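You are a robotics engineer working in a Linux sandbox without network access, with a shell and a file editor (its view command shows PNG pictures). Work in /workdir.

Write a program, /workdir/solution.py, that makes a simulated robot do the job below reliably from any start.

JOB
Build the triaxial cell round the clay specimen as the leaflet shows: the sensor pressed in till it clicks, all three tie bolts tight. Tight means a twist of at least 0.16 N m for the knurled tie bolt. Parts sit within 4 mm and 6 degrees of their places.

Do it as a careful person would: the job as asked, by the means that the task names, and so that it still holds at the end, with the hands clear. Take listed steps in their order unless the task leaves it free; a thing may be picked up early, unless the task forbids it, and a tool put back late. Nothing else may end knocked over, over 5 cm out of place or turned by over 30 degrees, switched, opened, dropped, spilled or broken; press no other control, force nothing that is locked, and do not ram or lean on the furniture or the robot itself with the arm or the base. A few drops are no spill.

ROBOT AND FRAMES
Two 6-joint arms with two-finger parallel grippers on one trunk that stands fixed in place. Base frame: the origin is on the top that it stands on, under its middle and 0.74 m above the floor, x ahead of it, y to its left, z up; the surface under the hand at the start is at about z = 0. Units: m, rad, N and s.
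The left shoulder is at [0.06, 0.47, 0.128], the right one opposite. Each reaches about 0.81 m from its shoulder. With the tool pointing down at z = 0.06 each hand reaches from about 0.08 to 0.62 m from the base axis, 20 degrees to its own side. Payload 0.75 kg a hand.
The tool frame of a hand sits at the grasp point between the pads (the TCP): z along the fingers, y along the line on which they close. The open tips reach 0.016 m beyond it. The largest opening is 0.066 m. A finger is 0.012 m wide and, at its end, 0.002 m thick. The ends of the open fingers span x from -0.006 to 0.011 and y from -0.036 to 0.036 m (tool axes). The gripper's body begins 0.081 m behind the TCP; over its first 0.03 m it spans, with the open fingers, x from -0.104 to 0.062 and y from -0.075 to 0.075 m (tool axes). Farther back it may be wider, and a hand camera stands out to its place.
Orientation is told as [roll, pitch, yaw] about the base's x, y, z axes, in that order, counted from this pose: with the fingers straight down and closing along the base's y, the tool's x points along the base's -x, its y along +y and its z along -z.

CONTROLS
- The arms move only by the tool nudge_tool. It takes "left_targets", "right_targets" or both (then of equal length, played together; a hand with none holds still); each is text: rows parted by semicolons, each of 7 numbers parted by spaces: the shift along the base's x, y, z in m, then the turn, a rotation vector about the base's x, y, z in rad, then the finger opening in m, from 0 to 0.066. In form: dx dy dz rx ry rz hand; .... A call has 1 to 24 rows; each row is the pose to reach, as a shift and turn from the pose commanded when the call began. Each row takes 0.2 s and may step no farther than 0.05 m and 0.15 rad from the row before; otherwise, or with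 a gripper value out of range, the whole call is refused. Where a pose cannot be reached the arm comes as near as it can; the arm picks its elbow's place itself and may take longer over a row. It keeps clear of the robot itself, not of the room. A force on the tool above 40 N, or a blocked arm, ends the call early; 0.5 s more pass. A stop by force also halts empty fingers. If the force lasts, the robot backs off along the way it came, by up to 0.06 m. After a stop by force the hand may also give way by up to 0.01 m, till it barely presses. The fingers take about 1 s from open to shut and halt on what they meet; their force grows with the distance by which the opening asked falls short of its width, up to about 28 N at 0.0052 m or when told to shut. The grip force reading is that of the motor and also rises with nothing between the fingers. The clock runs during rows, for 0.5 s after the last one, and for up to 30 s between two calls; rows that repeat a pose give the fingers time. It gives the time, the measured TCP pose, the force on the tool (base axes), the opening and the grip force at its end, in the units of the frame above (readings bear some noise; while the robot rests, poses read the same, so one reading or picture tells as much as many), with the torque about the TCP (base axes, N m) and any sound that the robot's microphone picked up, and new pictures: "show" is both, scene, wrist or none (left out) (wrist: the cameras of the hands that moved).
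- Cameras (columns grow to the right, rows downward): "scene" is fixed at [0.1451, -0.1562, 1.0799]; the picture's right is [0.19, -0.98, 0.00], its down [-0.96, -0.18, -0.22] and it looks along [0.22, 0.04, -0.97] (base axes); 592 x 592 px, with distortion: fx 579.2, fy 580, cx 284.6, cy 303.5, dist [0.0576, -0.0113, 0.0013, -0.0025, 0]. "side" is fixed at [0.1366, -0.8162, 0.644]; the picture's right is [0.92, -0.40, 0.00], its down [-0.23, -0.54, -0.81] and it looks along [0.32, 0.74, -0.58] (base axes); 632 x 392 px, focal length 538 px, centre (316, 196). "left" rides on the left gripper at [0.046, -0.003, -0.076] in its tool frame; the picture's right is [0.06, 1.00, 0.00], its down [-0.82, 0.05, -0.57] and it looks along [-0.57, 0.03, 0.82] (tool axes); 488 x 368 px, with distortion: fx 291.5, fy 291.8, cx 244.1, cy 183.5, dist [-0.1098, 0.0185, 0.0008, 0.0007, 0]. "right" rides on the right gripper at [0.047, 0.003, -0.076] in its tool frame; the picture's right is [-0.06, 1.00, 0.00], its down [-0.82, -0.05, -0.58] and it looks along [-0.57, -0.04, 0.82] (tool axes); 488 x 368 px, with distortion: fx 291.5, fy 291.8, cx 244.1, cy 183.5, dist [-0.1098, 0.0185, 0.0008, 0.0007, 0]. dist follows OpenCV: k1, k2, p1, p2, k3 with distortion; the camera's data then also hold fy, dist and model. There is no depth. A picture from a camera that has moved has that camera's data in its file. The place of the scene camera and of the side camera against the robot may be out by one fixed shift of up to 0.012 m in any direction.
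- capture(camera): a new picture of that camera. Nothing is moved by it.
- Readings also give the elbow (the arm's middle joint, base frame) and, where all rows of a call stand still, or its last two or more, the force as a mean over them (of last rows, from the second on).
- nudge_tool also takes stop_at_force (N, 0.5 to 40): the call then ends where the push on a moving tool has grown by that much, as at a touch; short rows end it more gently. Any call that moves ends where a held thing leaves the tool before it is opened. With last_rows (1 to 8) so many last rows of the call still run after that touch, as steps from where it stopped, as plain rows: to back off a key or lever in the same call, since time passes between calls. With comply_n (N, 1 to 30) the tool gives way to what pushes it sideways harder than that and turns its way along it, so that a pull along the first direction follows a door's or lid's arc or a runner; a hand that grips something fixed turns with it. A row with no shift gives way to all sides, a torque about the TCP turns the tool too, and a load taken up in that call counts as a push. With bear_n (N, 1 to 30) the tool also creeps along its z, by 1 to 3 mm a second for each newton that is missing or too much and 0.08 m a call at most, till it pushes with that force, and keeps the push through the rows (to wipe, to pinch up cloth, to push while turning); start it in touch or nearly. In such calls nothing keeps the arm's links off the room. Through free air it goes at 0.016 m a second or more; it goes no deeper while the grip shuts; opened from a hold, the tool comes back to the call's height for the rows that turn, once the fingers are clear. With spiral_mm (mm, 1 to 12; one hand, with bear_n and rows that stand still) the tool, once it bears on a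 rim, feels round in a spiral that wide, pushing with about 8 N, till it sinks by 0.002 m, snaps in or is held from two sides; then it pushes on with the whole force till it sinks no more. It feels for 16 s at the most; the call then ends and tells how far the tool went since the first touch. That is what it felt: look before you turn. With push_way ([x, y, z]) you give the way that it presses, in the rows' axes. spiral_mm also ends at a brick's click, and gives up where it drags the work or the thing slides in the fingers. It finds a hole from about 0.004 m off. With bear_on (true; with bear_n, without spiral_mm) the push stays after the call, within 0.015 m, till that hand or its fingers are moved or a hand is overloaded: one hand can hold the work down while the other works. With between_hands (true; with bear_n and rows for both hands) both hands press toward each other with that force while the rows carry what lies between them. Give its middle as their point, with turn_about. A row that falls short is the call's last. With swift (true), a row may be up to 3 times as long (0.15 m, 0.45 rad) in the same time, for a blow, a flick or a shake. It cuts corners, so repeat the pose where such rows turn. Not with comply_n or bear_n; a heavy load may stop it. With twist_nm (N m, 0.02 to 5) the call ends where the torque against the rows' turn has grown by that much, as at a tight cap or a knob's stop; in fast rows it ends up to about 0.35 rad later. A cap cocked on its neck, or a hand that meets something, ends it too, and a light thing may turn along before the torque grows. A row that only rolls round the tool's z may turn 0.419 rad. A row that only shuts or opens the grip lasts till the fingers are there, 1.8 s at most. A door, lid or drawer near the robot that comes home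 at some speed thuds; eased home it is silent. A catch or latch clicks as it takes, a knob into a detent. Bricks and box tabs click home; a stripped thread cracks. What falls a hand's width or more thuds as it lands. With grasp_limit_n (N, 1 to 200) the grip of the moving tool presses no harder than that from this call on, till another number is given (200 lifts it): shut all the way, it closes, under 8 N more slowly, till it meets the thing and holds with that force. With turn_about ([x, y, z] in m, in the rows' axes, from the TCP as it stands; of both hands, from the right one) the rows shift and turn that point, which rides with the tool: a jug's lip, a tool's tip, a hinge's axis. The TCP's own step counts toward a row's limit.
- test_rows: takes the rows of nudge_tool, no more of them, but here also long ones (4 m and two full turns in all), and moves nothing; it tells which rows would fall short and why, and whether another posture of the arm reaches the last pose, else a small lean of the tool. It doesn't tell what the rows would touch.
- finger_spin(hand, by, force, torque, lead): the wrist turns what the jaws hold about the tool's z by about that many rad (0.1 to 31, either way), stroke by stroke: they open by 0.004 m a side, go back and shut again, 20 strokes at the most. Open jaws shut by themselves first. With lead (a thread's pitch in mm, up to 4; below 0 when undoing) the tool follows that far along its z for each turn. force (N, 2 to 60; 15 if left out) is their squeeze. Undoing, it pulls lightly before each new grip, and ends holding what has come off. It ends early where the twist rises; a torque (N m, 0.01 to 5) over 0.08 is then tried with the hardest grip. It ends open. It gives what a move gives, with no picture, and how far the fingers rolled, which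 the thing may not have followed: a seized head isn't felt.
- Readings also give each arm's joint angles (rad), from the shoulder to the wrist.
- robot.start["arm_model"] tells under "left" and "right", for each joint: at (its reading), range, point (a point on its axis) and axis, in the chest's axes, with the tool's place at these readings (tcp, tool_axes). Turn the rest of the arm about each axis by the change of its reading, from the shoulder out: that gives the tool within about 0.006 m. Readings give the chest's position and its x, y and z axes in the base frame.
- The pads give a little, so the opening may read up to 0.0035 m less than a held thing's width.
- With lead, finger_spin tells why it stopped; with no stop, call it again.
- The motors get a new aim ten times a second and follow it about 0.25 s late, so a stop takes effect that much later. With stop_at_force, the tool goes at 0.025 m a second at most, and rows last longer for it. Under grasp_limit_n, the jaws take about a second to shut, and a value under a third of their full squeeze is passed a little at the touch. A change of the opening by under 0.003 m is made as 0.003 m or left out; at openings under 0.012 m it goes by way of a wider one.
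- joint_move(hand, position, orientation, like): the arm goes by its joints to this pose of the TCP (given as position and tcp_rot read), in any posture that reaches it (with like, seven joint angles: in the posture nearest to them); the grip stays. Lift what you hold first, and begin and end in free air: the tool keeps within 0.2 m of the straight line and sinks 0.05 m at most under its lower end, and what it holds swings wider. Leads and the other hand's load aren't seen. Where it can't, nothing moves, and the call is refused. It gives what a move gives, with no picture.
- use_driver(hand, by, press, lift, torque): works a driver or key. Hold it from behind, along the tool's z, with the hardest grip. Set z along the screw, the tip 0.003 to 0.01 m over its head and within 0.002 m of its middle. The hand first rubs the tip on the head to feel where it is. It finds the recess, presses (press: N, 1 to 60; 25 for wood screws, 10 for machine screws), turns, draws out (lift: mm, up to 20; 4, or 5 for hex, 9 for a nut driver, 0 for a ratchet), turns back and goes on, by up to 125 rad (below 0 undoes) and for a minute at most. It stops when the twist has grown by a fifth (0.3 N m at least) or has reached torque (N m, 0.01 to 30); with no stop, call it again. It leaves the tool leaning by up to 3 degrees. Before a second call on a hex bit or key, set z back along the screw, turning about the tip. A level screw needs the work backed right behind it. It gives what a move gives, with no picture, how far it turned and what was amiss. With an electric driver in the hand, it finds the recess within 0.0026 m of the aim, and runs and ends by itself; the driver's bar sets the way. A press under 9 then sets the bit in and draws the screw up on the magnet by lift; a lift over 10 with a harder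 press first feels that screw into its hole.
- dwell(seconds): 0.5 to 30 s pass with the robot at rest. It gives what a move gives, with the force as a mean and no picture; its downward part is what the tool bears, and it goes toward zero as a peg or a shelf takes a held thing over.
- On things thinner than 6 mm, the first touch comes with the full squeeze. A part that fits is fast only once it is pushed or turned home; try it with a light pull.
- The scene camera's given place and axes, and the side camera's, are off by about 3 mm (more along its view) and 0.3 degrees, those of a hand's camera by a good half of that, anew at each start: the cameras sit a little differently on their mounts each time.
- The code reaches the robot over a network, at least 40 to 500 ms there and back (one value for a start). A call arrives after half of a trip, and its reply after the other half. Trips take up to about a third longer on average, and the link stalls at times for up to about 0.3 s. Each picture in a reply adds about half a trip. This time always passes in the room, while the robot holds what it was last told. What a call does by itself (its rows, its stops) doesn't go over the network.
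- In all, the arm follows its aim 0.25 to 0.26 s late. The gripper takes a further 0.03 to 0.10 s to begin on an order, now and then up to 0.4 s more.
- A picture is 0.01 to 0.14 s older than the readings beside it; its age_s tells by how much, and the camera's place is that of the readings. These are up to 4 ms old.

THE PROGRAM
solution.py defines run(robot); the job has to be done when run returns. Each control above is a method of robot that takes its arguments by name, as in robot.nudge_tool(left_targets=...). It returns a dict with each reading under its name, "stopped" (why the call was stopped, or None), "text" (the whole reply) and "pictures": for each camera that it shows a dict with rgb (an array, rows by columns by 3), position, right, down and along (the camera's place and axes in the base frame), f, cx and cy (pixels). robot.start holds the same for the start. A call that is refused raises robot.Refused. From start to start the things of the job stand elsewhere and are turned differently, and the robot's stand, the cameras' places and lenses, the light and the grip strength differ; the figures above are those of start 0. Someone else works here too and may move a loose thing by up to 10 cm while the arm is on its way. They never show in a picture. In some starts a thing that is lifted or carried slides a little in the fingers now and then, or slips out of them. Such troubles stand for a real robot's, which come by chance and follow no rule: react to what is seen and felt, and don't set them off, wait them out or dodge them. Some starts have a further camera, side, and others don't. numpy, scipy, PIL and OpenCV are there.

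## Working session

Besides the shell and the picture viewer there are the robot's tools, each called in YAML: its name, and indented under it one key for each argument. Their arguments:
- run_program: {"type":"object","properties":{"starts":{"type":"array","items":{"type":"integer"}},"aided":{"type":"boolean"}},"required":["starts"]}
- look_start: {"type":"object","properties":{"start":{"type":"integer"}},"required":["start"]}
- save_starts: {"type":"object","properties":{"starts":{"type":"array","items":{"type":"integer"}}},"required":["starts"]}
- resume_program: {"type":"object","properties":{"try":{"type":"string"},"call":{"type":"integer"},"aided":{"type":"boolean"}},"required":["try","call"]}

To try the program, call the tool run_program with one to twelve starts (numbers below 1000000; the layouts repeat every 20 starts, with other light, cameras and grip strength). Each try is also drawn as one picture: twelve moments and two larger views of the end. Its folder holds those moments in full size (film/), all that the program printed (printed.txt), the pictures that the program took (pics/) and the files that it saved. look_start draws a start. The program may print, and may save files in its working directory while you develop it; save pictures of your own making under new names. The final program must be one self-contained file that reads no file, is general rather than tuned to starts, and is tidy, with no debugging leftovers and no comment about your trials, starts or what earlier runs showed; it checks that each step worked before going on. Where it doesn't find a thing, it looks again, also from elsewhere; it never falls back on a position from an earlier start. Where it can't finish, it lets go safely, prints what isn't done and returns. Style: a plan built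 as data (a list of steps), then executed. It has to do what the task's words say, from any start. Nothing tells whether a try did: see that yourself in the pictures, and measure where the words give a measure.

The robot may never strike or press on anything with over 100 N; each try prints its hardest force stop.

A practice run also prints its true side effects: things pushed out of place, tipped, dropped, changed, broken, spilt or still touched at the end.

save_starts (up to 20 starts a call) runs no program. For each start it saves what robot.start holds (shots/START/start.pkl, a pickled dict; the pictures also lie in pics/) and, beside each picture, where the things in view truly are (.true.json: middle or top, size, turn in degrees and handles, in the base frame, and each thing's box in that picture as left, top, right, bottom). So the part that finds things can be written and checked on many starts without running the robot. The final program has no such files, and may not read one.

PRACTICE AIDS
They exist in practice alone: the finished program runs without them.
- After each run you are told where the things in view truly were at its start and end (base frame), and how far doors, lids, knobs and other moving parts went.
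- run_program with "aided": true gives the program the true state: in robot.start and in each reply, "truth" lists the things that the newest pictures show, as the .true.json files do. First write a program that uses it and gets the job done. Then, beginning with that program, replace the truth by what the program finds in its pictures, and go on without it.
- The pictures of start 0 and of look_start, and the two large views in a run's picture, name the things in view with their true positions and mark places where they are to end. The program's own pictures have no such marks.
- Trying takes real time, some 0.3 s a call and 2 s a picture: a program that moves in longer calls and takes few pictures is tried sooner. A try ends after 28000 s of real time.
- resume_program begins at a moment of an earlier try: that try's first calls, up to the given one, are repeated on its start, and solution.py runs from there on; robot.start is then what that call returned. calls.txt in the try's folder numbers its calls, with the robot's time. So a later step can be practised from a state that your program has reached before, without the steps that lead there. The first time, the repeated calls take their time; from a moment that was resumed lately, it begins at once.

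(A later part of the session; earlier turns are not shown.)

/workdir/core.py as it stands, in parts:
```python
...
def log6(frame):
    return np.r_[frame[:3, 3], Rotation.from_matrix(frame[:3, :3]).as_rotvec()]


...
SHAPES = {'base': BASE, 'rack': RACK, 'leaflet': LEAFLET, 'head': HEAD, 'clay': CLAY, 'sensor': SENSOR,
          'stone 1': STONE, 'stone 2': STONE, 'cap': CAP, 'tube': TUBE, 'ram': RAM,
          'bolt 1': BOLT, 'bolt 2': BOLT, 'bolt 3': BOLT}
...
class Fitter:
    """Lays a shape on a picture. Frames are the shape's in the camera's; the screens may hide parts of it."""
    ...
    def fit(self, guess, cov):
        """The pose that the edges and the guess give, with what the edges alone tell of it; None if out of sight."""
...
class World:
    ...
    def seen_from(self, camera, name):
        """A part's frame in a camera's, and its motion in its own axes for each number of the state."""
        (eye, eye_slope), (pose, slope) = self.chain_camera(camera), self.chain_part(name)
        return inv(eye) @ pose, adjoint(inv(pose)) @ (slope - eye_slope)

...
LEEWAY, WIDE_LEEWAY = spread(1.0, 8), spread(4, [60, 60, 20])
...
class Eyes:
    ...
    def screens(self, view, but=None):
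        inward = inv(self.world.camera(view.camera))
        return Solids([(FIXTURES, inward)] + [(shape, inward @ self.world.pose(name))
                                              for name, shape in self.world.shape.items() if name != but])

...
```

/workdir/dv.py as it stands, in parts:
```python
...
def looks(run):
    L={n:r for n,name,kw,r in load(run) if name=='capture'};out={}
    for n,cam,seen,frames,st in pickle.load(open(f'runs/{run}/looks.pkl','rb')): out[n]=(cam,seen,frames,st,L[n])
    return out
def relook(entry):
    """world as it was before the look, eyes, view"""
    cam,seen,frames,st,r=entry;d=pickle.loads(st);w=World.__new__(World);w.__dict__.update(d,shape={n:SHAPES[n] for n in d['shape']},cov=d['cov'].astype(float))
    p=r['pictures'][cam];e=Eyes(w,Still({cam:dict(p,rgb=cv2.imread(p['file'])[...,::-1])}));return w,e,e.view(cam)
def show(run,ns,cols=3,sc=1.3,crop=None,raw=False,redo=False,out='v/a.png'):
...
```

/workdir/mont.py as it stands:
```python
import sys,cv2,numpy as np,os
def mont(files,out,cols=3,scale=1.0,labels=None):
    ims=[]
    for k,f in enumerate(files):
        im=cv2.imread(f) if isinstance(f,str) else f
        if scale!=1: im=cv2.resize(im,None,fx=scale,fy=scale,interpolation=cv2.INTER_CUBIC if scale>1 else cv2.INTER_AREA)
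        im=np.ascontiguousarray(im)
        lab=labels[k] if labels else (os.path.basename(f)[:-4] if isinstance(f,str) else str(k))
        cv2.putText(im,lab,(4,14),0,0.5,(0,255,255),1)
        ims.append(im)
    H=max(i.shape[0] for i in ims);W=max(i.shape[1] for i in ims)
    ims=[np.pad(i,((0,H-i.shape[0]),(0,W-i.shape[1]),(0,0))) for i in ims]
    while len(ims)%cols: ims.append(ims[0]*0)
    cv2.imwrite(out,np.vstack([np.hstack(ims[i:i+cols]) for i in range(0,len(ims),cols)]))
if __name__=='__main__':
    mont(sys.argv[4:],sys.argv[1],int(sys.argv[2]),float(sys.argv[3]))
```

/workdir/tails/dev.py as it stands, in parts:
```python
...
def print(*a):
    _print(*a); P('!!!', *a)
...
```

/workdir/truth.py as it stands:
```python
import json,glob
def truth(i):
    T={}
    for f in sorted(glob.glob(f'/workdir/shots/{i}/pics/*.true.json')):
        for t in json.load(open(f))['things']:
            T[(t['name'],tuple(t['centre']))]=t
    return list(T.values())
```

```bash
cd /workdir; cat dv.py; cat dl; cat src/b_shapes.py | sed -n 60,195p
```

```text
"""offline helpers"""
import os;os.environ['OPENBLAS_NUM_THREADS']='1'
from core import *
import core,pickle,time,json,glob
from mont import mont
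from truth import truth
np.set_printoptions(precision=1,suppress=True,linewidth=200)
NM={'triaxial cell base':'base','porous stone':'stone','clay specimen':'clay','loading cap':'cap','clear tube':'tube','head plate':'head','loading ram':'ram','pressure sensor':'sensor','knurled tie bolt':'bolt','bolt rack':'rack','leaflet':'leaflet'}
def true_poses(Tr):
    out={};cnt={}
    for t in Tr:
        if t['name'] not in NM: continue
        k=NM[t['name']];R=turn(Z,np.radians(t['yaw']));p=np.array(t['centre'],float)
        if k=='sensor': R=R@turn(X,np.pi/2)
        else: p[2]=t['foot_top_z'][0]
        if k=='base': p=p+R@[0,.0265,0]
        if k=='rack': p=p+R@[0,.042,0]
        if k=='leaflet': p=p+R@[0,-.0965,0]
        if k in('stone','bolt'): cnt[k]=cnt.get(k,0)+1;k+=' %d'%cnt[k]
        out[k]=rigid(R,p)
    return out
def err(name,pose,TP):
    c=[(norm((pose-M)[:2,3]),M) for k,M in TP.items() if k.split()[0]==name.split()[0]]
    if not c: return np.full(4,np.nan)
    M=min(c,key=lambda c:c[0])[1];s=SHAPES[name].symmetry
    yaw=wrap(bearing(pose[:3,2])-bearing(M[:3,2])) if name=='sensor' else wrap(bearing(pose[:3,0])-bearing(M[:3,0]),2*np.pi/s) if s else 0
    return np.r_[(pose-M)[:3,3]*1000,np.degrees(yaw)]
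def draw(view,world,sc=1,eyes=None):
    im=cv2.resize(view.rgb[...,::-1].astype(np.uint8),None,fx=sc,fy=sc,interpolation=cv2.INTER_CUBIC);e=eyes or Eyes(world,None)
    for n in world.shape:
        fr=world.seen_from(view.camera,n)[0];o=Fitter(view,world.shape[n],e.screens(view,n)).visible(fr)
        col={True:(0,255,0),False:(0,0,255),None:(255,0,255)}[getattr(view,'seen',{}).get(n,True)]
        for u in view.project(carry(fr,o.points)): cv2.circle(im,tuple(np.round(((u+.5)*sc-.5)*16).astype(int)),10,col,-1,cv2.LINE_AA,4)
    return im
class Still:
    def __init__(s,pics): s.pics=pics
    def picture(s,c): return s.pics[c]
def load(run):
    L=pickle.load(open(f'runs/{run}/log.pkl','rb'));files=sorted(glob.glob(f'runs/{run}/pics/*.png'));files=[f for f in files if '/000_' not in f];k=0
    for n,name,kw,r in L:
        if name=='capture': r['pictures'][kw['camera']]['file']=files[k];assert kw['camera'] in files[k];k+=1
    return L
class Replay(Arms):
    """steps through a log up to each next capture"""
    def __init__(s,run):
        s.L=load(run);s.start=s.reply=s.L[0][3];s.world=World(s.start);s.robot=s;s.k=0
    def next(s):
        while s.k+1<len(s.L):
            s.k+=1;n,name,kw,r=s.L[s.k]
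            if name=='capture': return kw['camera']
            if 'left_position' in r: s.take_in(r)
    def capture(s,camera):
        r=s.L[s.k][3];p=r['pictures'][camera];return {'pictures':{camera:dict(p,rgb=cv2.imread(p['file'])[...,::-1])}}
SW=[r.split('/')[1] for r in sorted(glob.glob('runs/01[01]_*'))]
def rel(w,TP,thr=1.2):
    N=[n for n in w.shape if n not in SCENERY];E=np.array([err(n,w.pose(n),TP) for n in N]);P=np.array([w.pose(n)[:2,3]*1000 for n in N]);ok=np.isfinite(E[:,0])&(norm(E[:,:2]-np.nanmedian(E[:,:2],0),axis=1)<12)
    A=np.zeros((len(N),2,3));A[:,0,0]=A[:,1,1]=1;A[:,0,2]=-P[:,1];A[:,1,2]=P[:,0];x=np.linalg.lstsq(A[ok].reshape(-1,3),E[ok,:2].ravel(),rcond=None)[0];R=E[:,:2]-A@x
    return 'rms %.2f '%np.sqrt((R[ok]**2).mean())+' '.join('%s(%.0f %.0f)'%(n,*r) for n,r in zip(N,R) if not norm(r)<thr*1.4)+' yaw '+' '.join('%s %.1f'%(n[:2],e[3]-np.degrees(x[2])) for n,e in zip(N,E) if n in('base','head','sensor'))
def looks(run):
    L={n:r for n,name,kw,r in load(run) if name=='capture'};out={}
    for n,cam,seen,frames,st in pickle.load(open(f'runs/{run}/looks.pkl','rb')): out[n]=(cam,seen,frames,st,L[n])
    return out
def relook(entry):
    """world as it was before the look, eyes, view"""
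    cam,seen,frames,st,r=entry;d=pickle.loads(st);w=World.__new__(World);w.__dict__.update(d,shape={n:SHAPES[n] for n in d['shape']},cov=d['cov'].astype(float))
    p=r['pictures'][cam];e=Eyes(w,Still({cam:dict(p,rgb=cv2.imread(p['file'])[...,::-1])}));return w,e,e.view(cam)
def show(run,ns,cols=3,sc=1.3,crop=None,raw=False,redo=False,out='v/a.png'):
    K=looks(run);ims=[];ns=[n for n in ns if n in K]
    for n in ns:
        cam,seen,frames,st,r=K[n];w,e,v=relook(K[n])
        if redo: v=e.look(cam);frames={k:w.seen_from(cam,k)[0] for k in w.shape};seen=v.seen
        im=cv2.resize(v.rgb[...,::-1].astype(np.uint8),None,fx=sc,fy=sc,interpolation=cv2.INTER_CUBIC)
        for k,fr in frames.items():
            if raw or k not in w.shape or k in SCENERY: continue
            o=Fitter(v,SHAPES[k],e.screens(v,k)).visible(fr);col={True:(0,255,0),False:(0,0,255),None:(255,0,255)}[seen.get(k)]
            for u in v.project(carry(fr,o.points)): cv2.circle(im,tuple(np.round(((u+.5)*sc-.5)*16).astype(int)),9,col,-1,cv2.LINE_AA,4)
        if crop:
            k,z,size=crop;u=v.project(carry(frames[k],np.array([z if np.ndim(z) else [0,0,z]])*MM))[0];im=cv2.getRectSubPix(im,(int(size*sc),)*2,tuple(map(float,(u+.5)*sc-.5)))
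        ims.append(im)
    mont(ims,out,cols,1,[f'{n} {K[n][0]}' for n in ns])
def moves(run,state=None):
    """per nudge: hand, q before, commanded angles of each row, q after, kwargs, reply"""
    L=pickle.load(open(f'runs/{run}/log.pkl','rb'));last=L[0][3];cmd={h:read_tool(last,h) for h in HANDS};out=[]
    if state: cmd=pickle.load(open('runs/'+state,'rb'))[2]['command']
    ang=lambda r,h:read_angles(r,h,[read_tool(r,h)])
    for n,name,kw,r in L[1:]:
        if 'left_position' not in r: continue
        if name=='joint_move': cmd[kw['hand']]=read_tool({'x_position':kw['position'],'x_tcp_rot':kw['orientation']},'x')
        if name=='nudge_tool':
            h='left' if 'left_targets' in kw else 'right';R=np.array([x.split() for x in kw[h+'_targets'].split(';')],float)
            F=rigid(Rotation.from_rotvec(R[:,3:6]).as_matrix()@cmd[h][:3,:3],cmd[h][:3,3]+R[:,:3]);cmd[h]=F[-1]
            if r['stopped'] or 'out of reach' in r['text']: cmd[h]=read_tool(r,h)
            out.append((n,h,ang(last,h),inverse(shift(-SHOULDER[h])@F),ang(r,h),kw,r))
        last=r
    return out
#!/bin/bash
# ./dl run [from-pattern] [to-pattern]: compact dev log
f=runs/$1/dev.txt
grep -v "^left\|^right\|^chest\|^time_s" $f | sed -n "/${2:-.}/,/${3:-NEVER}/p" | sed -e 's/ rows t=/@/; s/ miss//; s/ look left ok:/ L:/; s/ look right ok:/ R:/; s/ look scene ok:/ S:/; s/ move / /; s/000000000000[0-9]*//; s/; the commanded pose is now the measured one//; s/stopped in row/STOP/; s/(right hand)//; s/(left hand)//; s/the torque grew by the amount asked/TW/' | awk '/STEP|TAKE/{print ""} {printf "%s|", $0} END{print ""}' | tr -s ' '
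    drums=[drum(0, 70, 17.5, 'tbs')],
    spots=spots('clay', (0, 0, 35), (0, 0, 8), *ring(12, 66, 4), *ring(12, 12, 4, np.pi / 4)),
    grip=Grip(52 * MM, 0, 35 * MM, 4))
CAP = Shape(
    drums=[drum(0, 16, 17.5, 'tb'), drum(16, 16, 6.3, 't')],
    spots=spots('steel', (0, 0, 16)) + spots('black', *ring(12, 16, 6)) + spots('-black', *ring(32, 8, 6)),
    grip=Grip(10 * MM, 0, 35 * MM, HARDEST))
TUBE = Shape(
    drums=[drum(0, 132, 30, 'tbs')],
    spots=spots('glass', (0, 0, 66), *ring(24, 125, 6), *ring(24, 10, 6), *ring(24, 66, 6)),
    grip=Grip(112 * MM, 0, 60 * MM, HARDEST))
HEAD = Shape(
    drums=[drum(6, 18, 57, 'tb'), drum(0, 6, 25.5), drum(18, 36, 14, 't'), drum(36, 36, 6.7, 't')],
    lines=[line @ rotation.T for rotation in BOLT_TURNS
           for line in lines((-3.5, 56, 18), (-3.5, 42.6, 18), (3.5, 42.6, 18), (3.5, 56, 18))],
    spots=spots('-red', (0, 0, 36)) + spots('red', *ring(48, 18, 6)) + spots('brass', *ring(10, 36, 3))
    + spots('-red', *ring(47, 18, 3, np.pi / 2), *ring(53, 18, 3, np.pi / 2)),
    grip=Grip(27 * MM, 19 * MM, 28 * MM, HARDEST), symmetry=3)
BOLT = Shape(
    drums=[drum(173, 174, 12.9, 't'), drum(160.4, 173, 13.6, 'bs'), drum(147, 160.4, 4.5), drum(144.2, 147, 7.6, 'b'),
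           drum(0, 144, 2.9, 'bs')],
    spots=spots('brass', (0, 0, 170), *ring(8, 170, 4)) + spots('shaft', (0, 0, 120), (0, 0, 60)),
    grip=Grip(167 * MM, 155 * MM, 27 * MM, 26))
RAM = Shape(
    drums=[drum(61, 74, 9.85, 'tbs'), drum(74, 75, 8.7), drum(0, 61, 4.9, 'bs')],
    spots=spots('steel', (0, 0, 75), *ring(5, 75, 3)) + spots('shaft', (0, 0, 42), (0, 0, 30), (0, 0, 18), (0, 0, 5))
    + spots('-shaft', *ring(13, 25, 6)),
    grip=Grip(68 * MM, 55 * MM, 20 * MM, HARDEST))
RACK = Shape(
    drums=[drum(RACK_TOP, 48, 9, 't', at) for at in BOLT_SOCKETS] + [drum(RACK_TOP, 34, 10, '', at) for at in EMPTY_SOCKETS],
    lines=lines((-110, -112, 8), (-110, 28, 8), (110, 28, 8), (110, -112, 8), (-110, -112, 8)),
    blocks=[block((-110, -112, 0), (110, 28, RACK_TOP))],
    spots=spots('brass', (0, 0, 182), (-80, 0, 182), (80, 0, 182), (-87, 0, 182), (87, 0, 182), (0, 8, 182), (0, -8, 182))
    + spots('iron', *itertools.product((-100, 0, 100), (-102, -50), [8])),
    symmetry=1)
LEAFLET = Shape(
    drums=[],
    lines=[carry(LEAFLET_FACE, line) for line in lines((-210, 0, 0), (210, 0, 0), (210, 0, 297), (-210, 0, 297), (-210, 0, 0))],
    blocks=[block((-210, 0, 0), (210, 5, 300), LEAFLET_FACE), block((-210, 0, 0), (210, 193, 10))],
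    spots=[Spot(carry(LEAFLET_FACE, np.array([x, 0, z]) * MM)[0], colour) for colour, x, z in (
        [('paper', x, z) for x in (0, -200, 200, -100, 100) for z in (8, 150, 290)]
        + [('-paper', x, z) for x in (-225, 225) for z in (30, 150, 270)] + [('-paper', x, -15) for x in (-150, 0, 150)])],
    symmetry=1)

LONG_PARTS = ('sensor', 'clay', 'tube', 'bolt', 'ram')
SHAPES = {'base': BASE, 'rack': RACK, 'leaflet': LEAFLET, 'head': HEAD, 'clay': CLAY, 'sensor': SENSOR,
          'stone 1': STONE, 'stone 2': STONE, 'cap': CAP, 'tube': TUBE, 'ram': RAM,
          'bolt 1': BOLT, 'bolt 2': BOLT, 'bolt 3': BOLT}


def axis_ends(shape):
    return np.outer([min(part.low for part in shape.drums), max(part.high for part in shape.drums)], Z)


def skin(shape):
    """Points all over the drums of a shape."""
    points = []
    for x, y, low, high, radius, _ in shape.drums:
        for height in np.linspace(low, high, int((high - low) / 0.015) + 2):
            points.append(ring(radius, height, int(radius / 0.003) + 2) + [x, y, 0])
    return np.vstack(points)


# ---------------------------------------------------------------- the shape of the robot

FINGER_SECTIONS = np.array([(16, -6, 6.5, 0, 2), (-10, -14, 11, 3.5, 13), (-32, -22, 16, 6, 23),
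                            (-48, -28, 27, 8, 27), (-72, -22, 22, 11, 30)])
HAND_BALLS = [[(x, y, -93, 18) for x in (-14, 14) for y in (-60, -30, 0, 30, 60)],
              [(50, 0, -81, 14), (32, 0, -92, 10)],
              [(-83, -12, -106, 25), (-83, 12, -106, 25), (-48, 0, -118, 18)],
              [(0, -15, -122, 30), (0, 15, -122, 30), (0, 0, -160, 36), (0, 0, -200, 42)]]
FIXTURES = Shape(drums=[drum(0, 50, 48), drum(50, 140, 32), drum(140, 600, 45, at=(-60, 0))]
                 + [part for at in SHOULDER.values()
                    for part in (drum(0, 20, 105, at=at / MM), drum(0, 180, 66, at=at / MM))], spots=[])


def finger(side, opening, heights):
    """Points round one finger at these places along the tool's axis."""
    x_low, x_high, y_in, y_out = (np.interp(heights, *FINGER_SECTIONS[::-1, [0, k]].T) for k in (1, 2, 3, 4))
    corners = ((x_low, y_in), (x_high, y_in), (x_low, y_out), (x_high, y_out), ((x_low + x_high) / 2, y_out))
    return np.vstack([np.c_[x, side * (y + opening / MM / 2), heights] for x, y in corners]) * MM


def robot_links(hand, tools, opening, heights=(16, 8, -2, -12, -23, -35, -48, -66)):
    """For tool frames, the links of an arm as groups of balls: their centres and radii. The fingers come first."""
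    links = []
    for side in (-1, 1):
        points = finger(side, opening, np.array(heights))
        links.append((carry(tools, points), np.zeros(len(points))))
    links += [(carry(tools, np.array(balls)[:, :3] * MM), np.array(balls)[:, 3] * MM) for balls in HAND_BALLS]
    angles = inverse(shift(-SHOULDER[hand]) @ tools)
    elbow = SHOULDER[hand] + turn(Z, angles[..., 0]) @ turn(Y, angles[..., 1]) @ UPPER_ARM
    wrist = tools[..., :3, 3] - HAND_LENGTH * tools[..., :3, 2]
    for end, shares, radii in ((wrist, np.linspace(0, 0.86, 7), [52, 45, 32, 30, 30, 34, 40]),
                               (SHOULDER[hand], np.linspace(0.15, 0.45, 3), [42, 32, 32])):
        links.append((elbow[..., None, :] + shares[:, None] * (end - elbow)[..., None, :], np.array(radii) * MM))
    return links


class Solids:
    """Drums and blocks in the room, to measure distances to and to cast rays at."""

    def __init__(self, placed):
        frames, halves, self.round = [], [], []
        for shape, pose in placed:
            drums = [(shift([x, y, (low + high) / 2]), (radius, radius, (high - low) / 2))
                     for x, y, low, high, radius, _ in shape.drums if high > low]
            for frame, half in drums + list(shape.blocks):
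                frames.append(pose @ frame)
                halves.append(half)
            self.round += [True] * len(drums) + [False] * len(shape.blocks)
        self.inward = inv(np.reshape(frames, (-1, 4, 4)))
        self.halves, self.round = np.reshape(halves, (-1, 3)), np.array(self.round, bool)

    def distance(self, points, far=0.12):
        """From each point to the nearest solid, up to the far limit."""
        flat = points.reshape(-1, 3)
        nearest = np.full(len(flat), far)
        for inward, half, is_round in zip(self.inward, self.halves, self.round):
            local = flat @ inward[:3, :3].T + inward[:3, 3]
            near = np.flatnonzero((np.abs(local[:, 0]) < half[0] + far) & (np.abs(local[:, 1]) < half[1] + far))
            out = np.abs(local[near]) - half
            if is_round:
                out = np.c_[np.hypot(local[near, 0], local[near, 1]) - half[0], out[:, 2]]
            nearest[near] = np.minimum(nearest[near], norm(np.maximum(out, 0), axis=1) + np.minimum(out.max(1), 0))
        return nearest.reshape(points.shape[:-1])

    def hide(self, points, eye, grown):
        """Which points have a drum, grown by that much, between them and the eye."""
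        inward, halves = self.inward[self.round], self.halves[self.round] + grown
        start = carry(inward, points)
        ray = carry(inward, eye[None]) - start + 1e-9
        ends = (np.array([-1, 1])[:, None, None] * halves[:, 2:] - start[..., 2]) / ray[..., 2]
        first, last = np.maximum(ends.min(0), 0), np.minimum(ends.max(0), 1)
        closest = np.clip(-(start * ray)[..., :2].sum(-1) / (ray[..., :2] ** 2).sum(-1), first, last)
        return ((first < last) & (norm((start + closest[..., None] * ray)[..., :2], axis=-1) < halves[:, :1])).any(0)
```

```bash
cd /workdir; ./dl 022_start107 "STEP 0" | head -c 1500; echo; echo; ./dl 022_start105 "STEP 0" | head -c 3200; echo; sed -n 1,60p src/b_shapes.py
```

```text
STEP 0 press in sensor call 46 cpu 29| 47 S: be hd cy sr s1 s2 cp te rm b1 b2 b3 |
TAKE sensor left cost 2.1 o45 [-15.7 38.4]| 49 l 31@149 [ 0.6 -0.6 -1.4] | 50 L: be sr b1 | 51 l 3@151 [0. 0.1 3.6] | 52 L: be sr | 53 l 1@153 [-0.7 -0.5 1.3] | 54 l 4@155 [-0.7 -2.2 1.6] | 55 L: BAD sensor|!!! press in sensor: the sensor is not where it was| 56 grip l 37 -> 36.9 0.1 | 57 l 8@159 [-1.3 0.4 -3.1] |!!! find again sensor 57| 58 S: be hd cy s1 s2 cp rm b1 b2 b3 | 59 r 11@164 [-0.2 -1.8 4.6] | 60 R: be hd sr b1 | FOUND sensor [501.8 -28.8 11.8] lean 91| 61 S: be hd cy sr s1 s2 cp rm b2 b3 |
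TAKE sensor left cost 2.1 o45 [-15.2 38.3]| 62 l 1@169 [ 0.4 -0.6 0. ] | 63 L: be sr b1 | 64 l 4@172 [-0.7 0.3 -0.6] | 65 L: be BAD sensor|!!! press in sensor: the sensor is not where it was| 66 grip l 37 -> 36.9 0.1 | 67 l 8@176 [ 0.7 1.3 -1.5] |!!! find again sensor 67| 68 S: be hd cy s1 s2 cp rm b2 b3 | 69 r 1@178 [-0.1 -0.7 0.6] | 70 R: be hd sr b1 | FOUND sensor [501.7 -28.5 11.8] lean 91| 71 S: be hd cy sr s1 s2 cp rm b2 b3 |
TAKE sensor left cost 2.1 o45 [-15.8 38.3]| 72 l 5@185 [1.6 0.5 1.1] | 73 L: be sr b1 | 74 l 4@188 [ 0.8 -1.2 2.3] | 75 L: be sr | 76 l 1@189 [-0.4 0.7 -0. ] | 77 l 4@192 [-1.3 -0.7 1.9] | 78 L: BAD sensor|!!! press in sensor: the sensor is not where it was| 79 grip l 37 -> 36.9 0.0 | 80 l 8@196 [ 0.1 -0.1 -2.9] |!!! find again sensor 80| 81 S: be hd cy s1 s2 cp rm b2 b3 | 82 r 1@198 [-1. -0.9 -0.7] | 83 R: be hd sr b1 | FOUND sensor [501.6 -28.6 11.7] lean 91| 84 S: 


STEP 0 press in sensor call 46 cpu 28| 47 S: be hd cy sr s1 s2 cp te rm b1 b2 b3 |
TAKE sensor right cost 3.8 o32 [-6.8 14.1]| 49 r 23@150 [-0.9 -0.1 -0.2] | 50 R: sr rm b1 | 51 r 4@153 [ 0.1 -1.1 -1.3] | 52 R: sr BAD ram bolt 1| 53 r 1@155 [-0.3 -0.4 -1. ] | 54 r 4@157 [-0.4 0.4 0.4] | 55 R: sr rm | 56 grip r 0 -> 8.8 33.1 | 57 r 5@161 [-0. 0.9 -0.3] | 58 R: sr | offset sensor [ 3.1 -259.5 44.6] lean 91.0 | in hand vs plan [ 0.3 -0.1 0.4 1.7 -1.6 -5.3]| 60 l 29@170 [-0.8 -1.1 0.4] | 61 r 20@175 [-1.4 0.5 -0.6] | 62 R: cy sr | 63 L: BAD base sensor| offset sensor [-154.3 -92.1 48.3] lean 91.1 | 64 r 2@178 [ 0. 0.5 -0.5] | 65 R: cy sr | 66 L: BAD base sensor| offset sensor [-153. -91.6 36.6] lean 91.1 | 67 r 1@180 [-0.7 0.5 0.5] | 68 R: cy sr | 69 L: BAD base sensor| offset sensor [-153.4 -91.5 33.8] lean 90.9 | LOWER| 70 r 3@183 [ 0.4 -0.8 0.5] | 71 r 3@185 [ 0.2 -1.5 1.3] | 72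 r 4@187 [-0.5 -1.2 0.4] | 73 r 2@189 [-0.4 -1.6 0.9] | 74 R: be cy sr | 75 L: BAD base sensor| offset sensor [-153.4 -93.8 -13.5] lean 90.7 | 76 r 5@192 [-1. -1.4 -0.4] | 77 r 1@194 [-1.1 -1.2 0.5] | 78 r 1@195 [-0.3 -0.1 0.2] | 79 R: cy sr | 80 L: BAD base sensor| offset sensor [-153.4 -92.2 33.4] lean 90.8 | 81 r 3@198 [ 1. -0.6 -1.2] | 82 r 3@200 [-0. -0.9 -1.5] | 83 r 3@202 [ 0.7 -1. -1.1] | 84 r 1@203 [-0. -0.5 0.9] | 85 R: be cy sr | 86 L: sr BAD base| offset sensor [-153.3 -93.1 -13.3] lean 90.7 | 87 grip r 37 -> 36.9 0.1 | 88 r 7@208 [ 0.3 1.7 -0.1] | 89 R: be cy sr s2 | 90 L: BAD base sensor| offset sensor [-153.5 -93.5 -13.3] lean 91.7 |
TAKE sensor left cost 1.9 o45 [-51.8 39.2]| 92 r 38@222 [0.1 0.5 0.2] | 93 l 13@226 [0.5 0.2 1.8] | 94 L: sr | 95 l 4@229 [ 0.4 -0.4 1.3] | 96 L: sr | 97 l 4@232 [ 1.1 -0.5 0.3] | 98 L: BAD sensor|!!! press in sensor: the sensor is not where it was| 99 grip l 37 -> 36.9 0.1 | 100 l 8@236 [-0.9 -0.9 -1.1] |!!! find again sensor 100| 101 S: be hd cy s2 cp te rm b1 b2 b3 | 103 r 28@244 [ 1.5 -0.7 1. ] | 104 R: b1 | 105 r 8@249 [-0.3 -1. 0.3] | 106 R: be sr | FOUND sensor [ 119.5 -121. 10.3] lean 90| 107 S: be hd cy s2 cp te rm b1 b2 b3 |
TAKE sensor left cost 1.9 o45 [-52.1 37.9]| 108 l 1@255 [ 0.7 -0.7 0.6] | 109 L: sr | 110 l 4@257 [-1.1 0.1 0.1] | 111 L: sr | 112 l 4@260 [-0.4 1.6 0.6] | 113 L: BAD sensor|!!! press in sensor: the sensor is not where it was| 114 grip l 37 -> 36.9 0.1 | 115 l 8@264 [-0.6 -1. -1.2] |!!! find again sensor 115| 116 S: be hd cy s2 cp te rm b1 b2 b3 | 117 r 8@269 [ 0.6 -1.3 0.1] | 118 R: b1 | 119 r 8@273 [-0.5 0.1 -0.8] | 120 R: be sr | FOUND sensor [ 119.4 -121.2 10.3] lean 90| 121 S: be hd cy s2 cp te rm b1 b2 b3 |
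TAKE sensor left cost 1.9 o45 [-52. 37.9]| 122 l 1@279 [-1.1 1.1 1.3] | 123 L: sr | 124 l 4@282 [-0.1 -0.5 -1.1] | 125 L: sr | 126 l 4@284 [ 0.3 -0.1 0.2] | 127 L: BAD sensor|!!! press in sensor: the sensor is not where it was| 128 grip l 37 -> 36.9 0.0 | 129 l 7@288 [ 0.9 0.6 -2.3] |!!! find again sensor 129| 130 S: be hd cy s2 cp te rm b1 b2 b3 | 131 r 8@293 [-0. -1.7 0.8] | 132 R: b1 | 133 r 8@297 [ 0.3 1.1 -1.1] | 134 R: be sr | FOUND sensor [ 119.5 -121.1 10.3] lean 90| 135 S: be hd cy s2 cp te rm b1 b2 b3 |
TAKE sensor left cost 1.9 o45 [-52.6 37.8]| 136 l 1@303 [ 0.4 0.2 -0.3] |


# ---------------------------------------------------------------- the shapes of the parts (given in mm)

Drum = namedtuple('Drum', 'x y low high radius edges')      # edges: top rim, bottom rim, sides
Spot = namedtuple('Spot', 'point colour')
# Upright, the fingertips have to stay above the floor. Lying, a part may also be taken at other heights and widths.
Grip = namedtuple('Grip', 'height floor width squeeze others', defaults=[()])
Shape = namedtuple('Shape', 'drums spots lines blocks grip symmetry', defaults=((), (), None, None))


def drum(low, high, radius, edges='', at=(0, 0)):
    return Drum(at[0] * MM, at[1] * MM, low * MM, high * MM, radius * MM, edges)


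def spots(colour, *points):
    return [Spot(np.array(point) * MM, colour) for point in points]


def ring(radius, height, count, phase=0.0):
    return radius * level(phase + np.arange(count) * 2 * np.pi / count) + height * Z


def lines(*corners):
    return [np.array(pair) * MM for pair in zip(corners, corners[1:])]


def block(low, high, frame=np.eye(4)):
    return frame @ shift(np.add(low, high) * MM / 2), np.subtract(high, low) * MM / 2


HARDEST = 200
BOLT_CIRCLE, INSERT_TOP, PORT = 46, 34, np.array([0, -110, 36])
BOLT_TURNS = turn(Z, np.arange(3) * 2 * np.pi / 3)
INSERTS, SLOTS = BOLT_TURNS @ [0, BOLT_CIRCLE, INSERT_TOP], BOLT_TURNS @ [0, BOLT_CIRCLE, 12]
PEDESTAL_TOP, GASKET_TOP, RACK_TOP = 42, 24, 8
BOLT_SOCKETS, EMPTY_SOCKETS = [(-80, 0), (0, 0), (80, 0)], [(-42, -84), (42, -84)]
LEAFLET_FACE = rigid(turn(X, np.radians(-30)), 3 * MM * Z)

BASE = Shape(
    drums=[drum(0, 22.6, 75, 't'), drum(22.6, 24, 73.5), drum(24, 24, 30.4, 't'), drum(24, 28.8, 25.5, 't'),
           drum(29, PEDESTAL_TOP, 17.2, 't'), drum(24, 36, 10.9, 't', PORT), drum(36, 36, 6.7, 't', PORT)]
    + [part for at in INSERTS for part in (drum(24, 34, 9, 't', at), drum(34, 34, 5.2, 't', at))],
    lines=lines((-16, -80, 22.8), (-16, -128.5, 22.8), (16, -128.5, 22.8), (16, -80, 22.8)),
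    blocks=[block((-16, -129, 0), (16, -70, 24)), block((-106, -16, 0), (106, 16, 30))],
    spots=spots('steel', (0, 0, 42)) + spots('iron', *ring(63, 24, 6), (0, -86, 24))
    + spots('brass', PORT + 8.5 * X, PORT - 8.5 * X, *(INSERTS + 6.5 * X), *(INSERTS - 6.5 * X))
    + spots('-iron', *ring(92, 20, 4, np.pi / 4)),
    symmetry=1)
SENSOR = Shape(
    drums=[drum(-10, 22, 11.5, 'tbs'), drum(-17, -10, 12, 'bs'), drum(-29, -17, 4.8, 'bs'), drum(22, 29.3, 5.9, 'ts')],
    spots=spots('yellow', (0, 0, 6), (0, 0, -3), (0, 0, 15)) + spots('steel', (0, 0, -20), (0, 0, -26))
    + spots('black', (0, 0, 27)),
    grip=Grip(6 * MM, -18 * MM, 23 * MM, HARDEST, np.array([(16, 23), (-4, 23), (-14.5, 24), (-26.5, 10)]) * MM))
STONE = Shape(
    drums=[drum(0, 8, 17.5, 'tb')],
    spots=spots('stone', (0, 0, 8), *ring(12, 8, 5)) + spots('-stone', *ring(27, 4, 8)),
    grip=Grip(4 * MM, 0, 35 * MM, HARDEST))
CLAY = Shape(
    drums=[drum(0, 70, 17.5, 'tbs')],
```

```bash
cd /workdir; cat src/c_view.py
```

```text
# ---------------------------------------------------------------- pictures

# Mean and spread of log(red / green), log(blue / green) and log(green), all against the table's.
COLOURS = {
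    'red': ((0.65, -0.03, -0.52), (0.16, 0.10, 0.35)),
    'clay': ((0.38, -0.31, -0.50), (0.09, 0.12, 0.40)),
    'brass': ((0.16, -0.48, -0.18), (0.08, 0.18, 0.40)),
    'yellow': ((0.10, -0.85, 0.15), (0.09, 0.30, 0.26)),
    'stone': ((0.01, -0.02, 0.30), (0.04, 0.06, 0.11)),
    'black': ((-0.01, 0.06, -0.92), (0.06, 0.09, 0.28)),
    'iron': ((-0.03, 0.08, -0.42), (0.045, 0.06, 0.24)),
    'steel': ((-0.02, 0.06, -0.06), (0.035, 0.035, 0.30)),
    'shaft': ((-0.01, 0.0, -0.50), (0.045, 0.06, 0.20)),
    'glass': ((-0.09, 0.06, -0.05), (0.05, 0.04, 0.20)),
    'paper': ((0.01, 0.0, 0.18), (0.04, 0.05, 0.14)),
}
TO_CONTRAST = np.array([[1 / 3, 1 / 3, 1 / 3], [1.22, -1.22, 0], [0.71, 0.71, -1.41]], np.float32)
DIRECTIONS = 8
Outline = namedtuple('Outline', 'points tangents outward')


def outline(shape, eye, focal):
    """Points on the edges of a shape as seen from the eye, about three pixels apart."""
    def count(length, at, least, most):
        return int(np.clip(length * focal / norm(eye - at) / 3, least, most))

    pieces = []
    for x, y, low, high, radius, edges in shape.drums:
        axis = np.array([x, y, 0])
        facing, distance = bearing(eye - axis), norm((eye - axis)[:2])
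        for letter, height in (('t', high), ('b', low)):
            if letter in edges:
                out = ring(1, 0, count(2 * np.pi * radius, axis + height * Z, 10, 90), facing + 0.05)
                pieces.append((axis + height * Z + radius * out, np.cross(Z, out), out))
        if 's' in edges and distance > 1.3 * radius:
            number = count((high - low) * distance / norm(eye - axis - high * Z), axis + high * Z, 2, 30)
            heights = low + (high - low) * (np.arange(number) + 0.7) / (number + 0.4)
            for side in (-1, 1):
                out = np.tile(level(facing + side * np.arccos(radius / distance)), (number, 1))
                pieces.append((axis + heights[:, None] * Z + radius * out, np.tile(Z, (number, 1)), out))
    for start, end in shape.lines:
        number = count(norm(end - start), start, 2, 25)
        points = start + (np.arange(number)[:, None] + 1) / (number + 1) * (end - start)
        pieces.append((points, np.tile((end - start) / norm(end - start), (number, 1)), 0 * points))
    return Outline(*map(np.vstack, zip(*pieces)))


class View:
    """One picture: its lens, its edges and colours, and where the robot is in the way."""

    def __init__(self, camera, picture):
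        self.camera, self.rgb = camera, np.asarray(picture['rgb'], np.float32)
        self.focal = np.array([picture['f'], picture.get('fy', picture['f'])])
        self.centre = np.array([picture['cx'], picture['cy']])
        self.distortion = picture.get('dist', np.zeros(5))
        self.contrast = cv2.GaussianBlur(self.rgb, (0, 0), 0.6) @ TO_CONTRAST.T
        self.size = np.array(self.rgb.shape[1::-1])
        self.open_depth = np.pad(np.full(self.size[::-1] - 6, 9, np.float32), 3)
        self.table, self.angles, self.seen = np.zeros(3), None, {}

    def project(self, points):
        """The pixels of points given in the camera's frame."""
        depth = np.maximum(points[..., 2], 1e-3)
        x, y = np.clip(points[..., 0] / depth, -2, 2), np.clip(points[..., 1] / depth, -2, 2)
        k1, k2, p1, p2, k3 = self.distortion
        square = x * x + y * y
        scale = 1 + square * (k1 + square * (k2 + square * k3))
        return np.stack([x * scale + 2 * p1 * x * y + p2 * (square + 2 * x * x),
                         y * scale + 2 * p2 * x * y + p1 * (square + 2 * y * y)], -1) * self.focal + self.centre

    def at(self, image, pixels):
        column, row = np.moveaxis(np.clip(pixels + 0.5, 0, self.size - 1).astype(int), -1, 0)
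        return image[row, column]

    def block_out(self, centres, radii, margin):
        """Marks what a group of balls, given in the camera's frame, hides."""
        points = (centres[:, None] + radii[:, None, None] * ring(1, 0, 8)).reshape(-1, 3)
        points = points[np.abs(points[:, :2]).max(1) < 2 * (points[:, 2] - 0.004)]
        if len(points) > 2:
            mask = np.zeros(self.open_depth.shape, np.uint8)
            hull = cv2.convexHull(self.project(points).round().astype(np.int32))
            cv2.polylines(cv2.fillConvexPoly(mask, hull, 1), [hull], True, 1, 2 * margin + 1)
            np.minimum(self.open_depth, points[:, 2].min() - radii.max(), out=self.open_depth, where=mask > 0)

    def shows(self, points):
        return (points[..., 2] > 0.03) & (points[..., 2] < self.at(self.open_depth, self.project(points)))

    def resolves(self, points):
        """From afar a hand's camera looks too flatly over the table to be trusted."""
        return norm(points, axis=-1) < (0.58 if self.camera in HANDS else np.inf)

    @cached_property
    def colours(self):
        red, green, blue = np.moveaxis(np.log(cv2.GaussianBlur(self.rgb, (0, 0), 0.9) + 4), -1, 0)
        return np.stack([red - green, blue - green, green], -1)

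    def likeness(self, colour, pixels):
        """From 0 to 1, how much these pixels have a colour, or with a minus sign before its name, have it not."""
        mean, sigma = COLOURS[colour.lstrip('-')]
        like = np.exp(-(((self.at(self.colours, pixels) - self.table - mean) / sigma) ** 2).sum(-1) / 4)
        return 1 - like if colour[0] == '-' else like

    @cached_property
    def edge_maps(self):
        """How strongly each pixel lies on an edge that faces each of some directions."""
        across, down = cv2.Sobel(self.contrast, -1, 1, 0) / 8, cv2.Sobel(self.contrast, -1, 0, 1) / 8
        xx, xy, yy = (across * across).sum(-1), (across * down).sum(-1), (down * down).sum(-1)
        strengths = np.array([np.sqrt(np.abs(c * c * xx + 2 * c * s * xy + s * s * yy))
                              for c, s, _ in ring(1, 0, 2 * DIRECTIONS)[:DIRECTIONS].astype(np.float32)])
        strengths = np.clip(strengths - 0.75 * np.roll(strengths, DIRECTIONS // 2, 0) - 0.5, 0, 7) / 7
        return np.array([cv2.GaussianBlur(strength, (0, 0), 1.0) for strength in strengths])

    def best_shift(self, pixels, normals, reach):
        """The shift in the picture that lays an outline best on edges, and its score."""
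        if len(pixels) > 150:
            keep = np.linspace(0, len(pixels) - 1, 150).astype(int)
            pixels, normals = pixels[keep], normals[keep]
        steps = np.arange(-reach, reach + 1, 1 + reach // 25)
        facing = np.round(bearing(normals) * DIRECTIONS / np.pi).astype(int) % DIRECTIONS
        columns, rows = (np.clip(pixels[:, k, None] + steps + 0.5, 0, self.size[k] - 1).astype(int) for k in (0, 1))
        scores = self.edge_maps[facing[:, None, None], rows[:, :, None], columns[:, None, :]].mean(0)
        scores *= 1 - 0.1 * (steps[:, None] ** 2 + steps ** 2) / reach ** 2
        row, column = np.unravel_index(scores.argmax(), scores.shape)
        return scores.max(), steps[[column, row]]

    def nearest_edges(self, pixels, normals, reach):
        """Along each normal, the offset of the likeliest edge and its strength."""
        steps = np.arange(-reach - 1, reach + 1.1, 0.5)
        profile = 0
        for aside in (-1, 0, 1):
            grid = (pixels + aside * normals[:, ::-1] * [1, -1])[:, None] + steps[:, None] * normals[:, None]
            profile = profile + cv2.remap(self.contrast, grid.astype(np.float32), None, cv2.INTER_LINEAR,
                                          borderMode=cv2.BORDER_REPLICATE) / 3
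        slope = norm(profile[:, 2:] - profile[:, :-2], axis=-1)
        before, here, after, steps = slope[:, :-2], slope[:, 1:-1], slope[:, 2:], steps[2:-2]
        merit = np.where((here > before) & (here >= after), np.sqrt(here) * np.exp(-(steps / reach) ** 2), 0)
        best = np.arange(len(pixels)), merit.argmax(1)
        bend = np.minimum(before[best] - 2 * here[best] + after[best], -1e-6)
        offset = np.clip(0.25 * (before[best] - after[best]) / bend, -0.5, 0.5)
        return steps[best[1]] + offset, np.where(merit[best] > 0, here[best], 0)


# ---------------------------------------------------------------- fitting a shape to a picture

Fit = namedtuple('Fit', 'frame weight pull support colour count')
NUDGES = np.array([exp6(step) for step in np.eye(6) * 1e-5])
FAINTEST_EDGE, EDGE_BIAS = 2.5, 0.2


class Fitter:
    """Lays a shape on a picture. Frames are the shape's in the camera's; the screens may hide parts of it."""

    def __init__(self, view, shape, screens):
        self.view, self.shape, self.screens = view, shape, screens
        self.itself = Solids([(shape, np.eye(4))])

    def unscreened(self, frame, points):
        points = carry(frame, points)
        return self.view.shows(points) & ~self.screens.hide(points, np.zeros(3), 1.5 * MM)

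    def visible(self, frame):
        eye = inv(frame)[:3, 3]
        edges = outline(self.shape, eye, self.view.focal[0])
        keep = self.unscreened(frame, edges.points) & ~self.itself.hide(edges.points, eye, -0.2 * MM)
        return Outline(*(array[keep] for array in edges))

    def drawn(self, frame, edges):
        """Pixels and normals of an outline, and how its pixels move with each of the six numbers of the pose."""
        pixels = self.view.project(carry(frame, edges.points))
        along = self.view.project(carry(frame, edges.points + 1e-4 * edges.tangents)) - pixels
        normals = along[:, ::-1] * [1, -1] / (norm(along, axis=1, keepdims=True) + 1e-12)
        motion = (self.view.project(carry(frame @ NUDGES, edges.points)) - pixels) / 1e-5
        return pixels, normals, np.moveaxis(motion, 0, -1)

    def rough(self, frame, edges, cov):
        """Searches the poses that the covariance allows: shifts in the picture, and the two chief changes of form."""
        pixels, normals, motion = self.drawn(frame, edges)
        root = np.linalg.cholesky(cov)
        reach = int(np.clip(3 * norm(motion.mean(0) @ root, 2), 3, 70))
        form = np.einsum('ni,nij->nj', normals, motion - motion.mean(0)) @ root
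        grids = []
        for mode in np.linalg.svd(form, full_matrices=False)[2][:2]:
            steps = min(int(np.percentile(np.abs(form @ mode), 92) + 0.3), 4)
            grids.append([2.3 * k / (steps + 0.3) * root @ mode for k in range(-steps, steps + 1)])
        best = -1, pixels
        for first, second in itertools.product(*grids):
            tried = self.view.project(carry(frame @ exp6(first + second), edges.points))
            tried += pixels.mean(0) - tried.mean(0)
            score, offset = self.view.best_shift(tried, normals, reach)
            score *= 1 - 0.015 * norm(np.linalg.solve(root, first + second)) ** 2
            if score > best[0]:
                best = score, tried + offset
        return best[1]

    def fit(self, guess, cov):
        """The pose that the edges and the guess give, with what the edges alone tell of it; None if out of sight."""
        frame, edges = guess, self.visible(guess)
        if len(edges.points) < 14:
            return None
        prior, targets = inv(cov), self.rough(guess, edges, cov)
        for reach in (0, 0, 4, 3, 2, 2):
            if reach in (4, 3):
                edges = self.visible(frame)
                if len(edges.points) < 14:
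                    return None
            pixels, normals, motion = self.drawn(frame, edges)
            swell = (self.view.project(carry(frame, edges.points + 1e-5 * edges.outward)) - pixels) / 1e-5
            slopes = np.einsum('ni,nij->nj', normals, np.dstack([motion, swell]))
            if reach:
                offsets, strengths = self.view.nearest_edges(pixels, normals, reach)
                trust = np.clip((strengths - FAINTEST_EDGE) / 6, 0, 1)
            else:
                offsets, trust = ((targets - pixels) * normals).sum(1), np.full(len(pixels), 0.25)
            step = np.zeros(7)
            for _ in range(4):
                weights = trust / (1 + ((offsets - slopes @ step) / (0.3 * reach or 50)) ** 2)
                weights *= 4 * min(1, 30 / (weights.sum() + 1e-9))
                told = slopes.T @ (slopes * weights[:, None]) + np.diag([0] * 6 + [(0.25 * MM) ** -2])
                pull = slopes.T @ (weights * offsets)
                step = np.linalg.solve(told + np.pad(prior, (0, 1)), pull - np.r_[prior @ log6(inv(guess) @ frame), 0])
            frame = frame @ exp6(step[:6])
        weight = told[:6, :6] - np.outer(told[6, :6], told[6, :6]) / told[6, 6]
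        pixel = norm(frame[:3, 3]) / self.view.focal[0]
        floor = np.repeat([pixel, pixel / edges.points.std(0).max()], 3) * EDGE_BIAS
        soften = inv(np.eye(6) + weight * floor ** 2)
        on_edge = (np.abs(offsets - slopes @ step) < max(0.9, 0.35 * MM / pixel)) & (strengths > FAINTEST_EDGE + 1)
        return Fit(frame, soften @ weight, soften @ (pull - told @ step)[:6], on_edge.mean(), self.colour(frame), len(pixels))

    def colour(self, frame):
        """How well the spots of the shape that are in sight have their colours."""
        own = [spot for spot in self.shape.spots if spot.colour[0] != '-']
        seen = self.unscreened(frame, np.reshape([spot.point for spot in own], (-1, 3)))
        likes = [self.view.likeness(spot.colour, self.view.project(carry(frame, spot.point)[0]))
                 for spot in itertools.compress(own, seen)]
        return np.mean(likes) if likes else 0.5
```

```bash
cd /workdir; cat > t6.py <<'E'
from dv import *
ims=[]
for run,ns in (('022_start107',[52,55,65]),('022_start105',[96,98,66])):
    show(run,ns,3,1.3,out='v/b.png');ims.append(cv2.imread('v/b.png'))
    K=looks(run)
    for n in ns:
        w,e,v=relook(K[n]);g,sl=w.seen_from(K[n][0],'sensor');cov=sl@w.cov@sl.T
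        f=Fitter(v,SHAPES['sensor'],e.screens(v,'sensor')).fit(g,cov+np.diag(LEEWAY**2))
        print(run,n,'%.2f %.2f %d'%(f.support,f.colour,f.count),log6(inv(g)@f.frame)*1000,v.table*100)
cv2.imwrite('v/a.png',np.vstack(ims))
E
python3 t6.py
```

```text
022_start107 52 0.78 0.17 174 [  0.3  -0.   -0.9  -1.2 -17.    0.2] [ -8.4   0.7 489.5]
022_start107 55 0.74 0.24 232 [-0.3  0.1 -0.2  1.8 -4.4 -0. ] [ -8.1   0.4 460.5]
022_start107 65 0.82 0.14 175 [  0.5  -0.2  -0.5   0.3 -14.7   0.1] [ -8.6   0.3 491.4]
022_start105 96 0.78 0.21 173 [  0.   -0.   -0.3  -2.6 -16.1  -0.2] [  6.4 -10.2 484.9]
022_start105 98 0.76 0.17 229 [-0.6  0.   0.2 -0.8 -7.3 -0.1] [  6.1  -7.1 451.8]
022_start105 66 0.72 0.13 74 [-1.6  0.4 -1.6  5.3 -5.2 -0. ] [  5.2  -6.  496.9]
```

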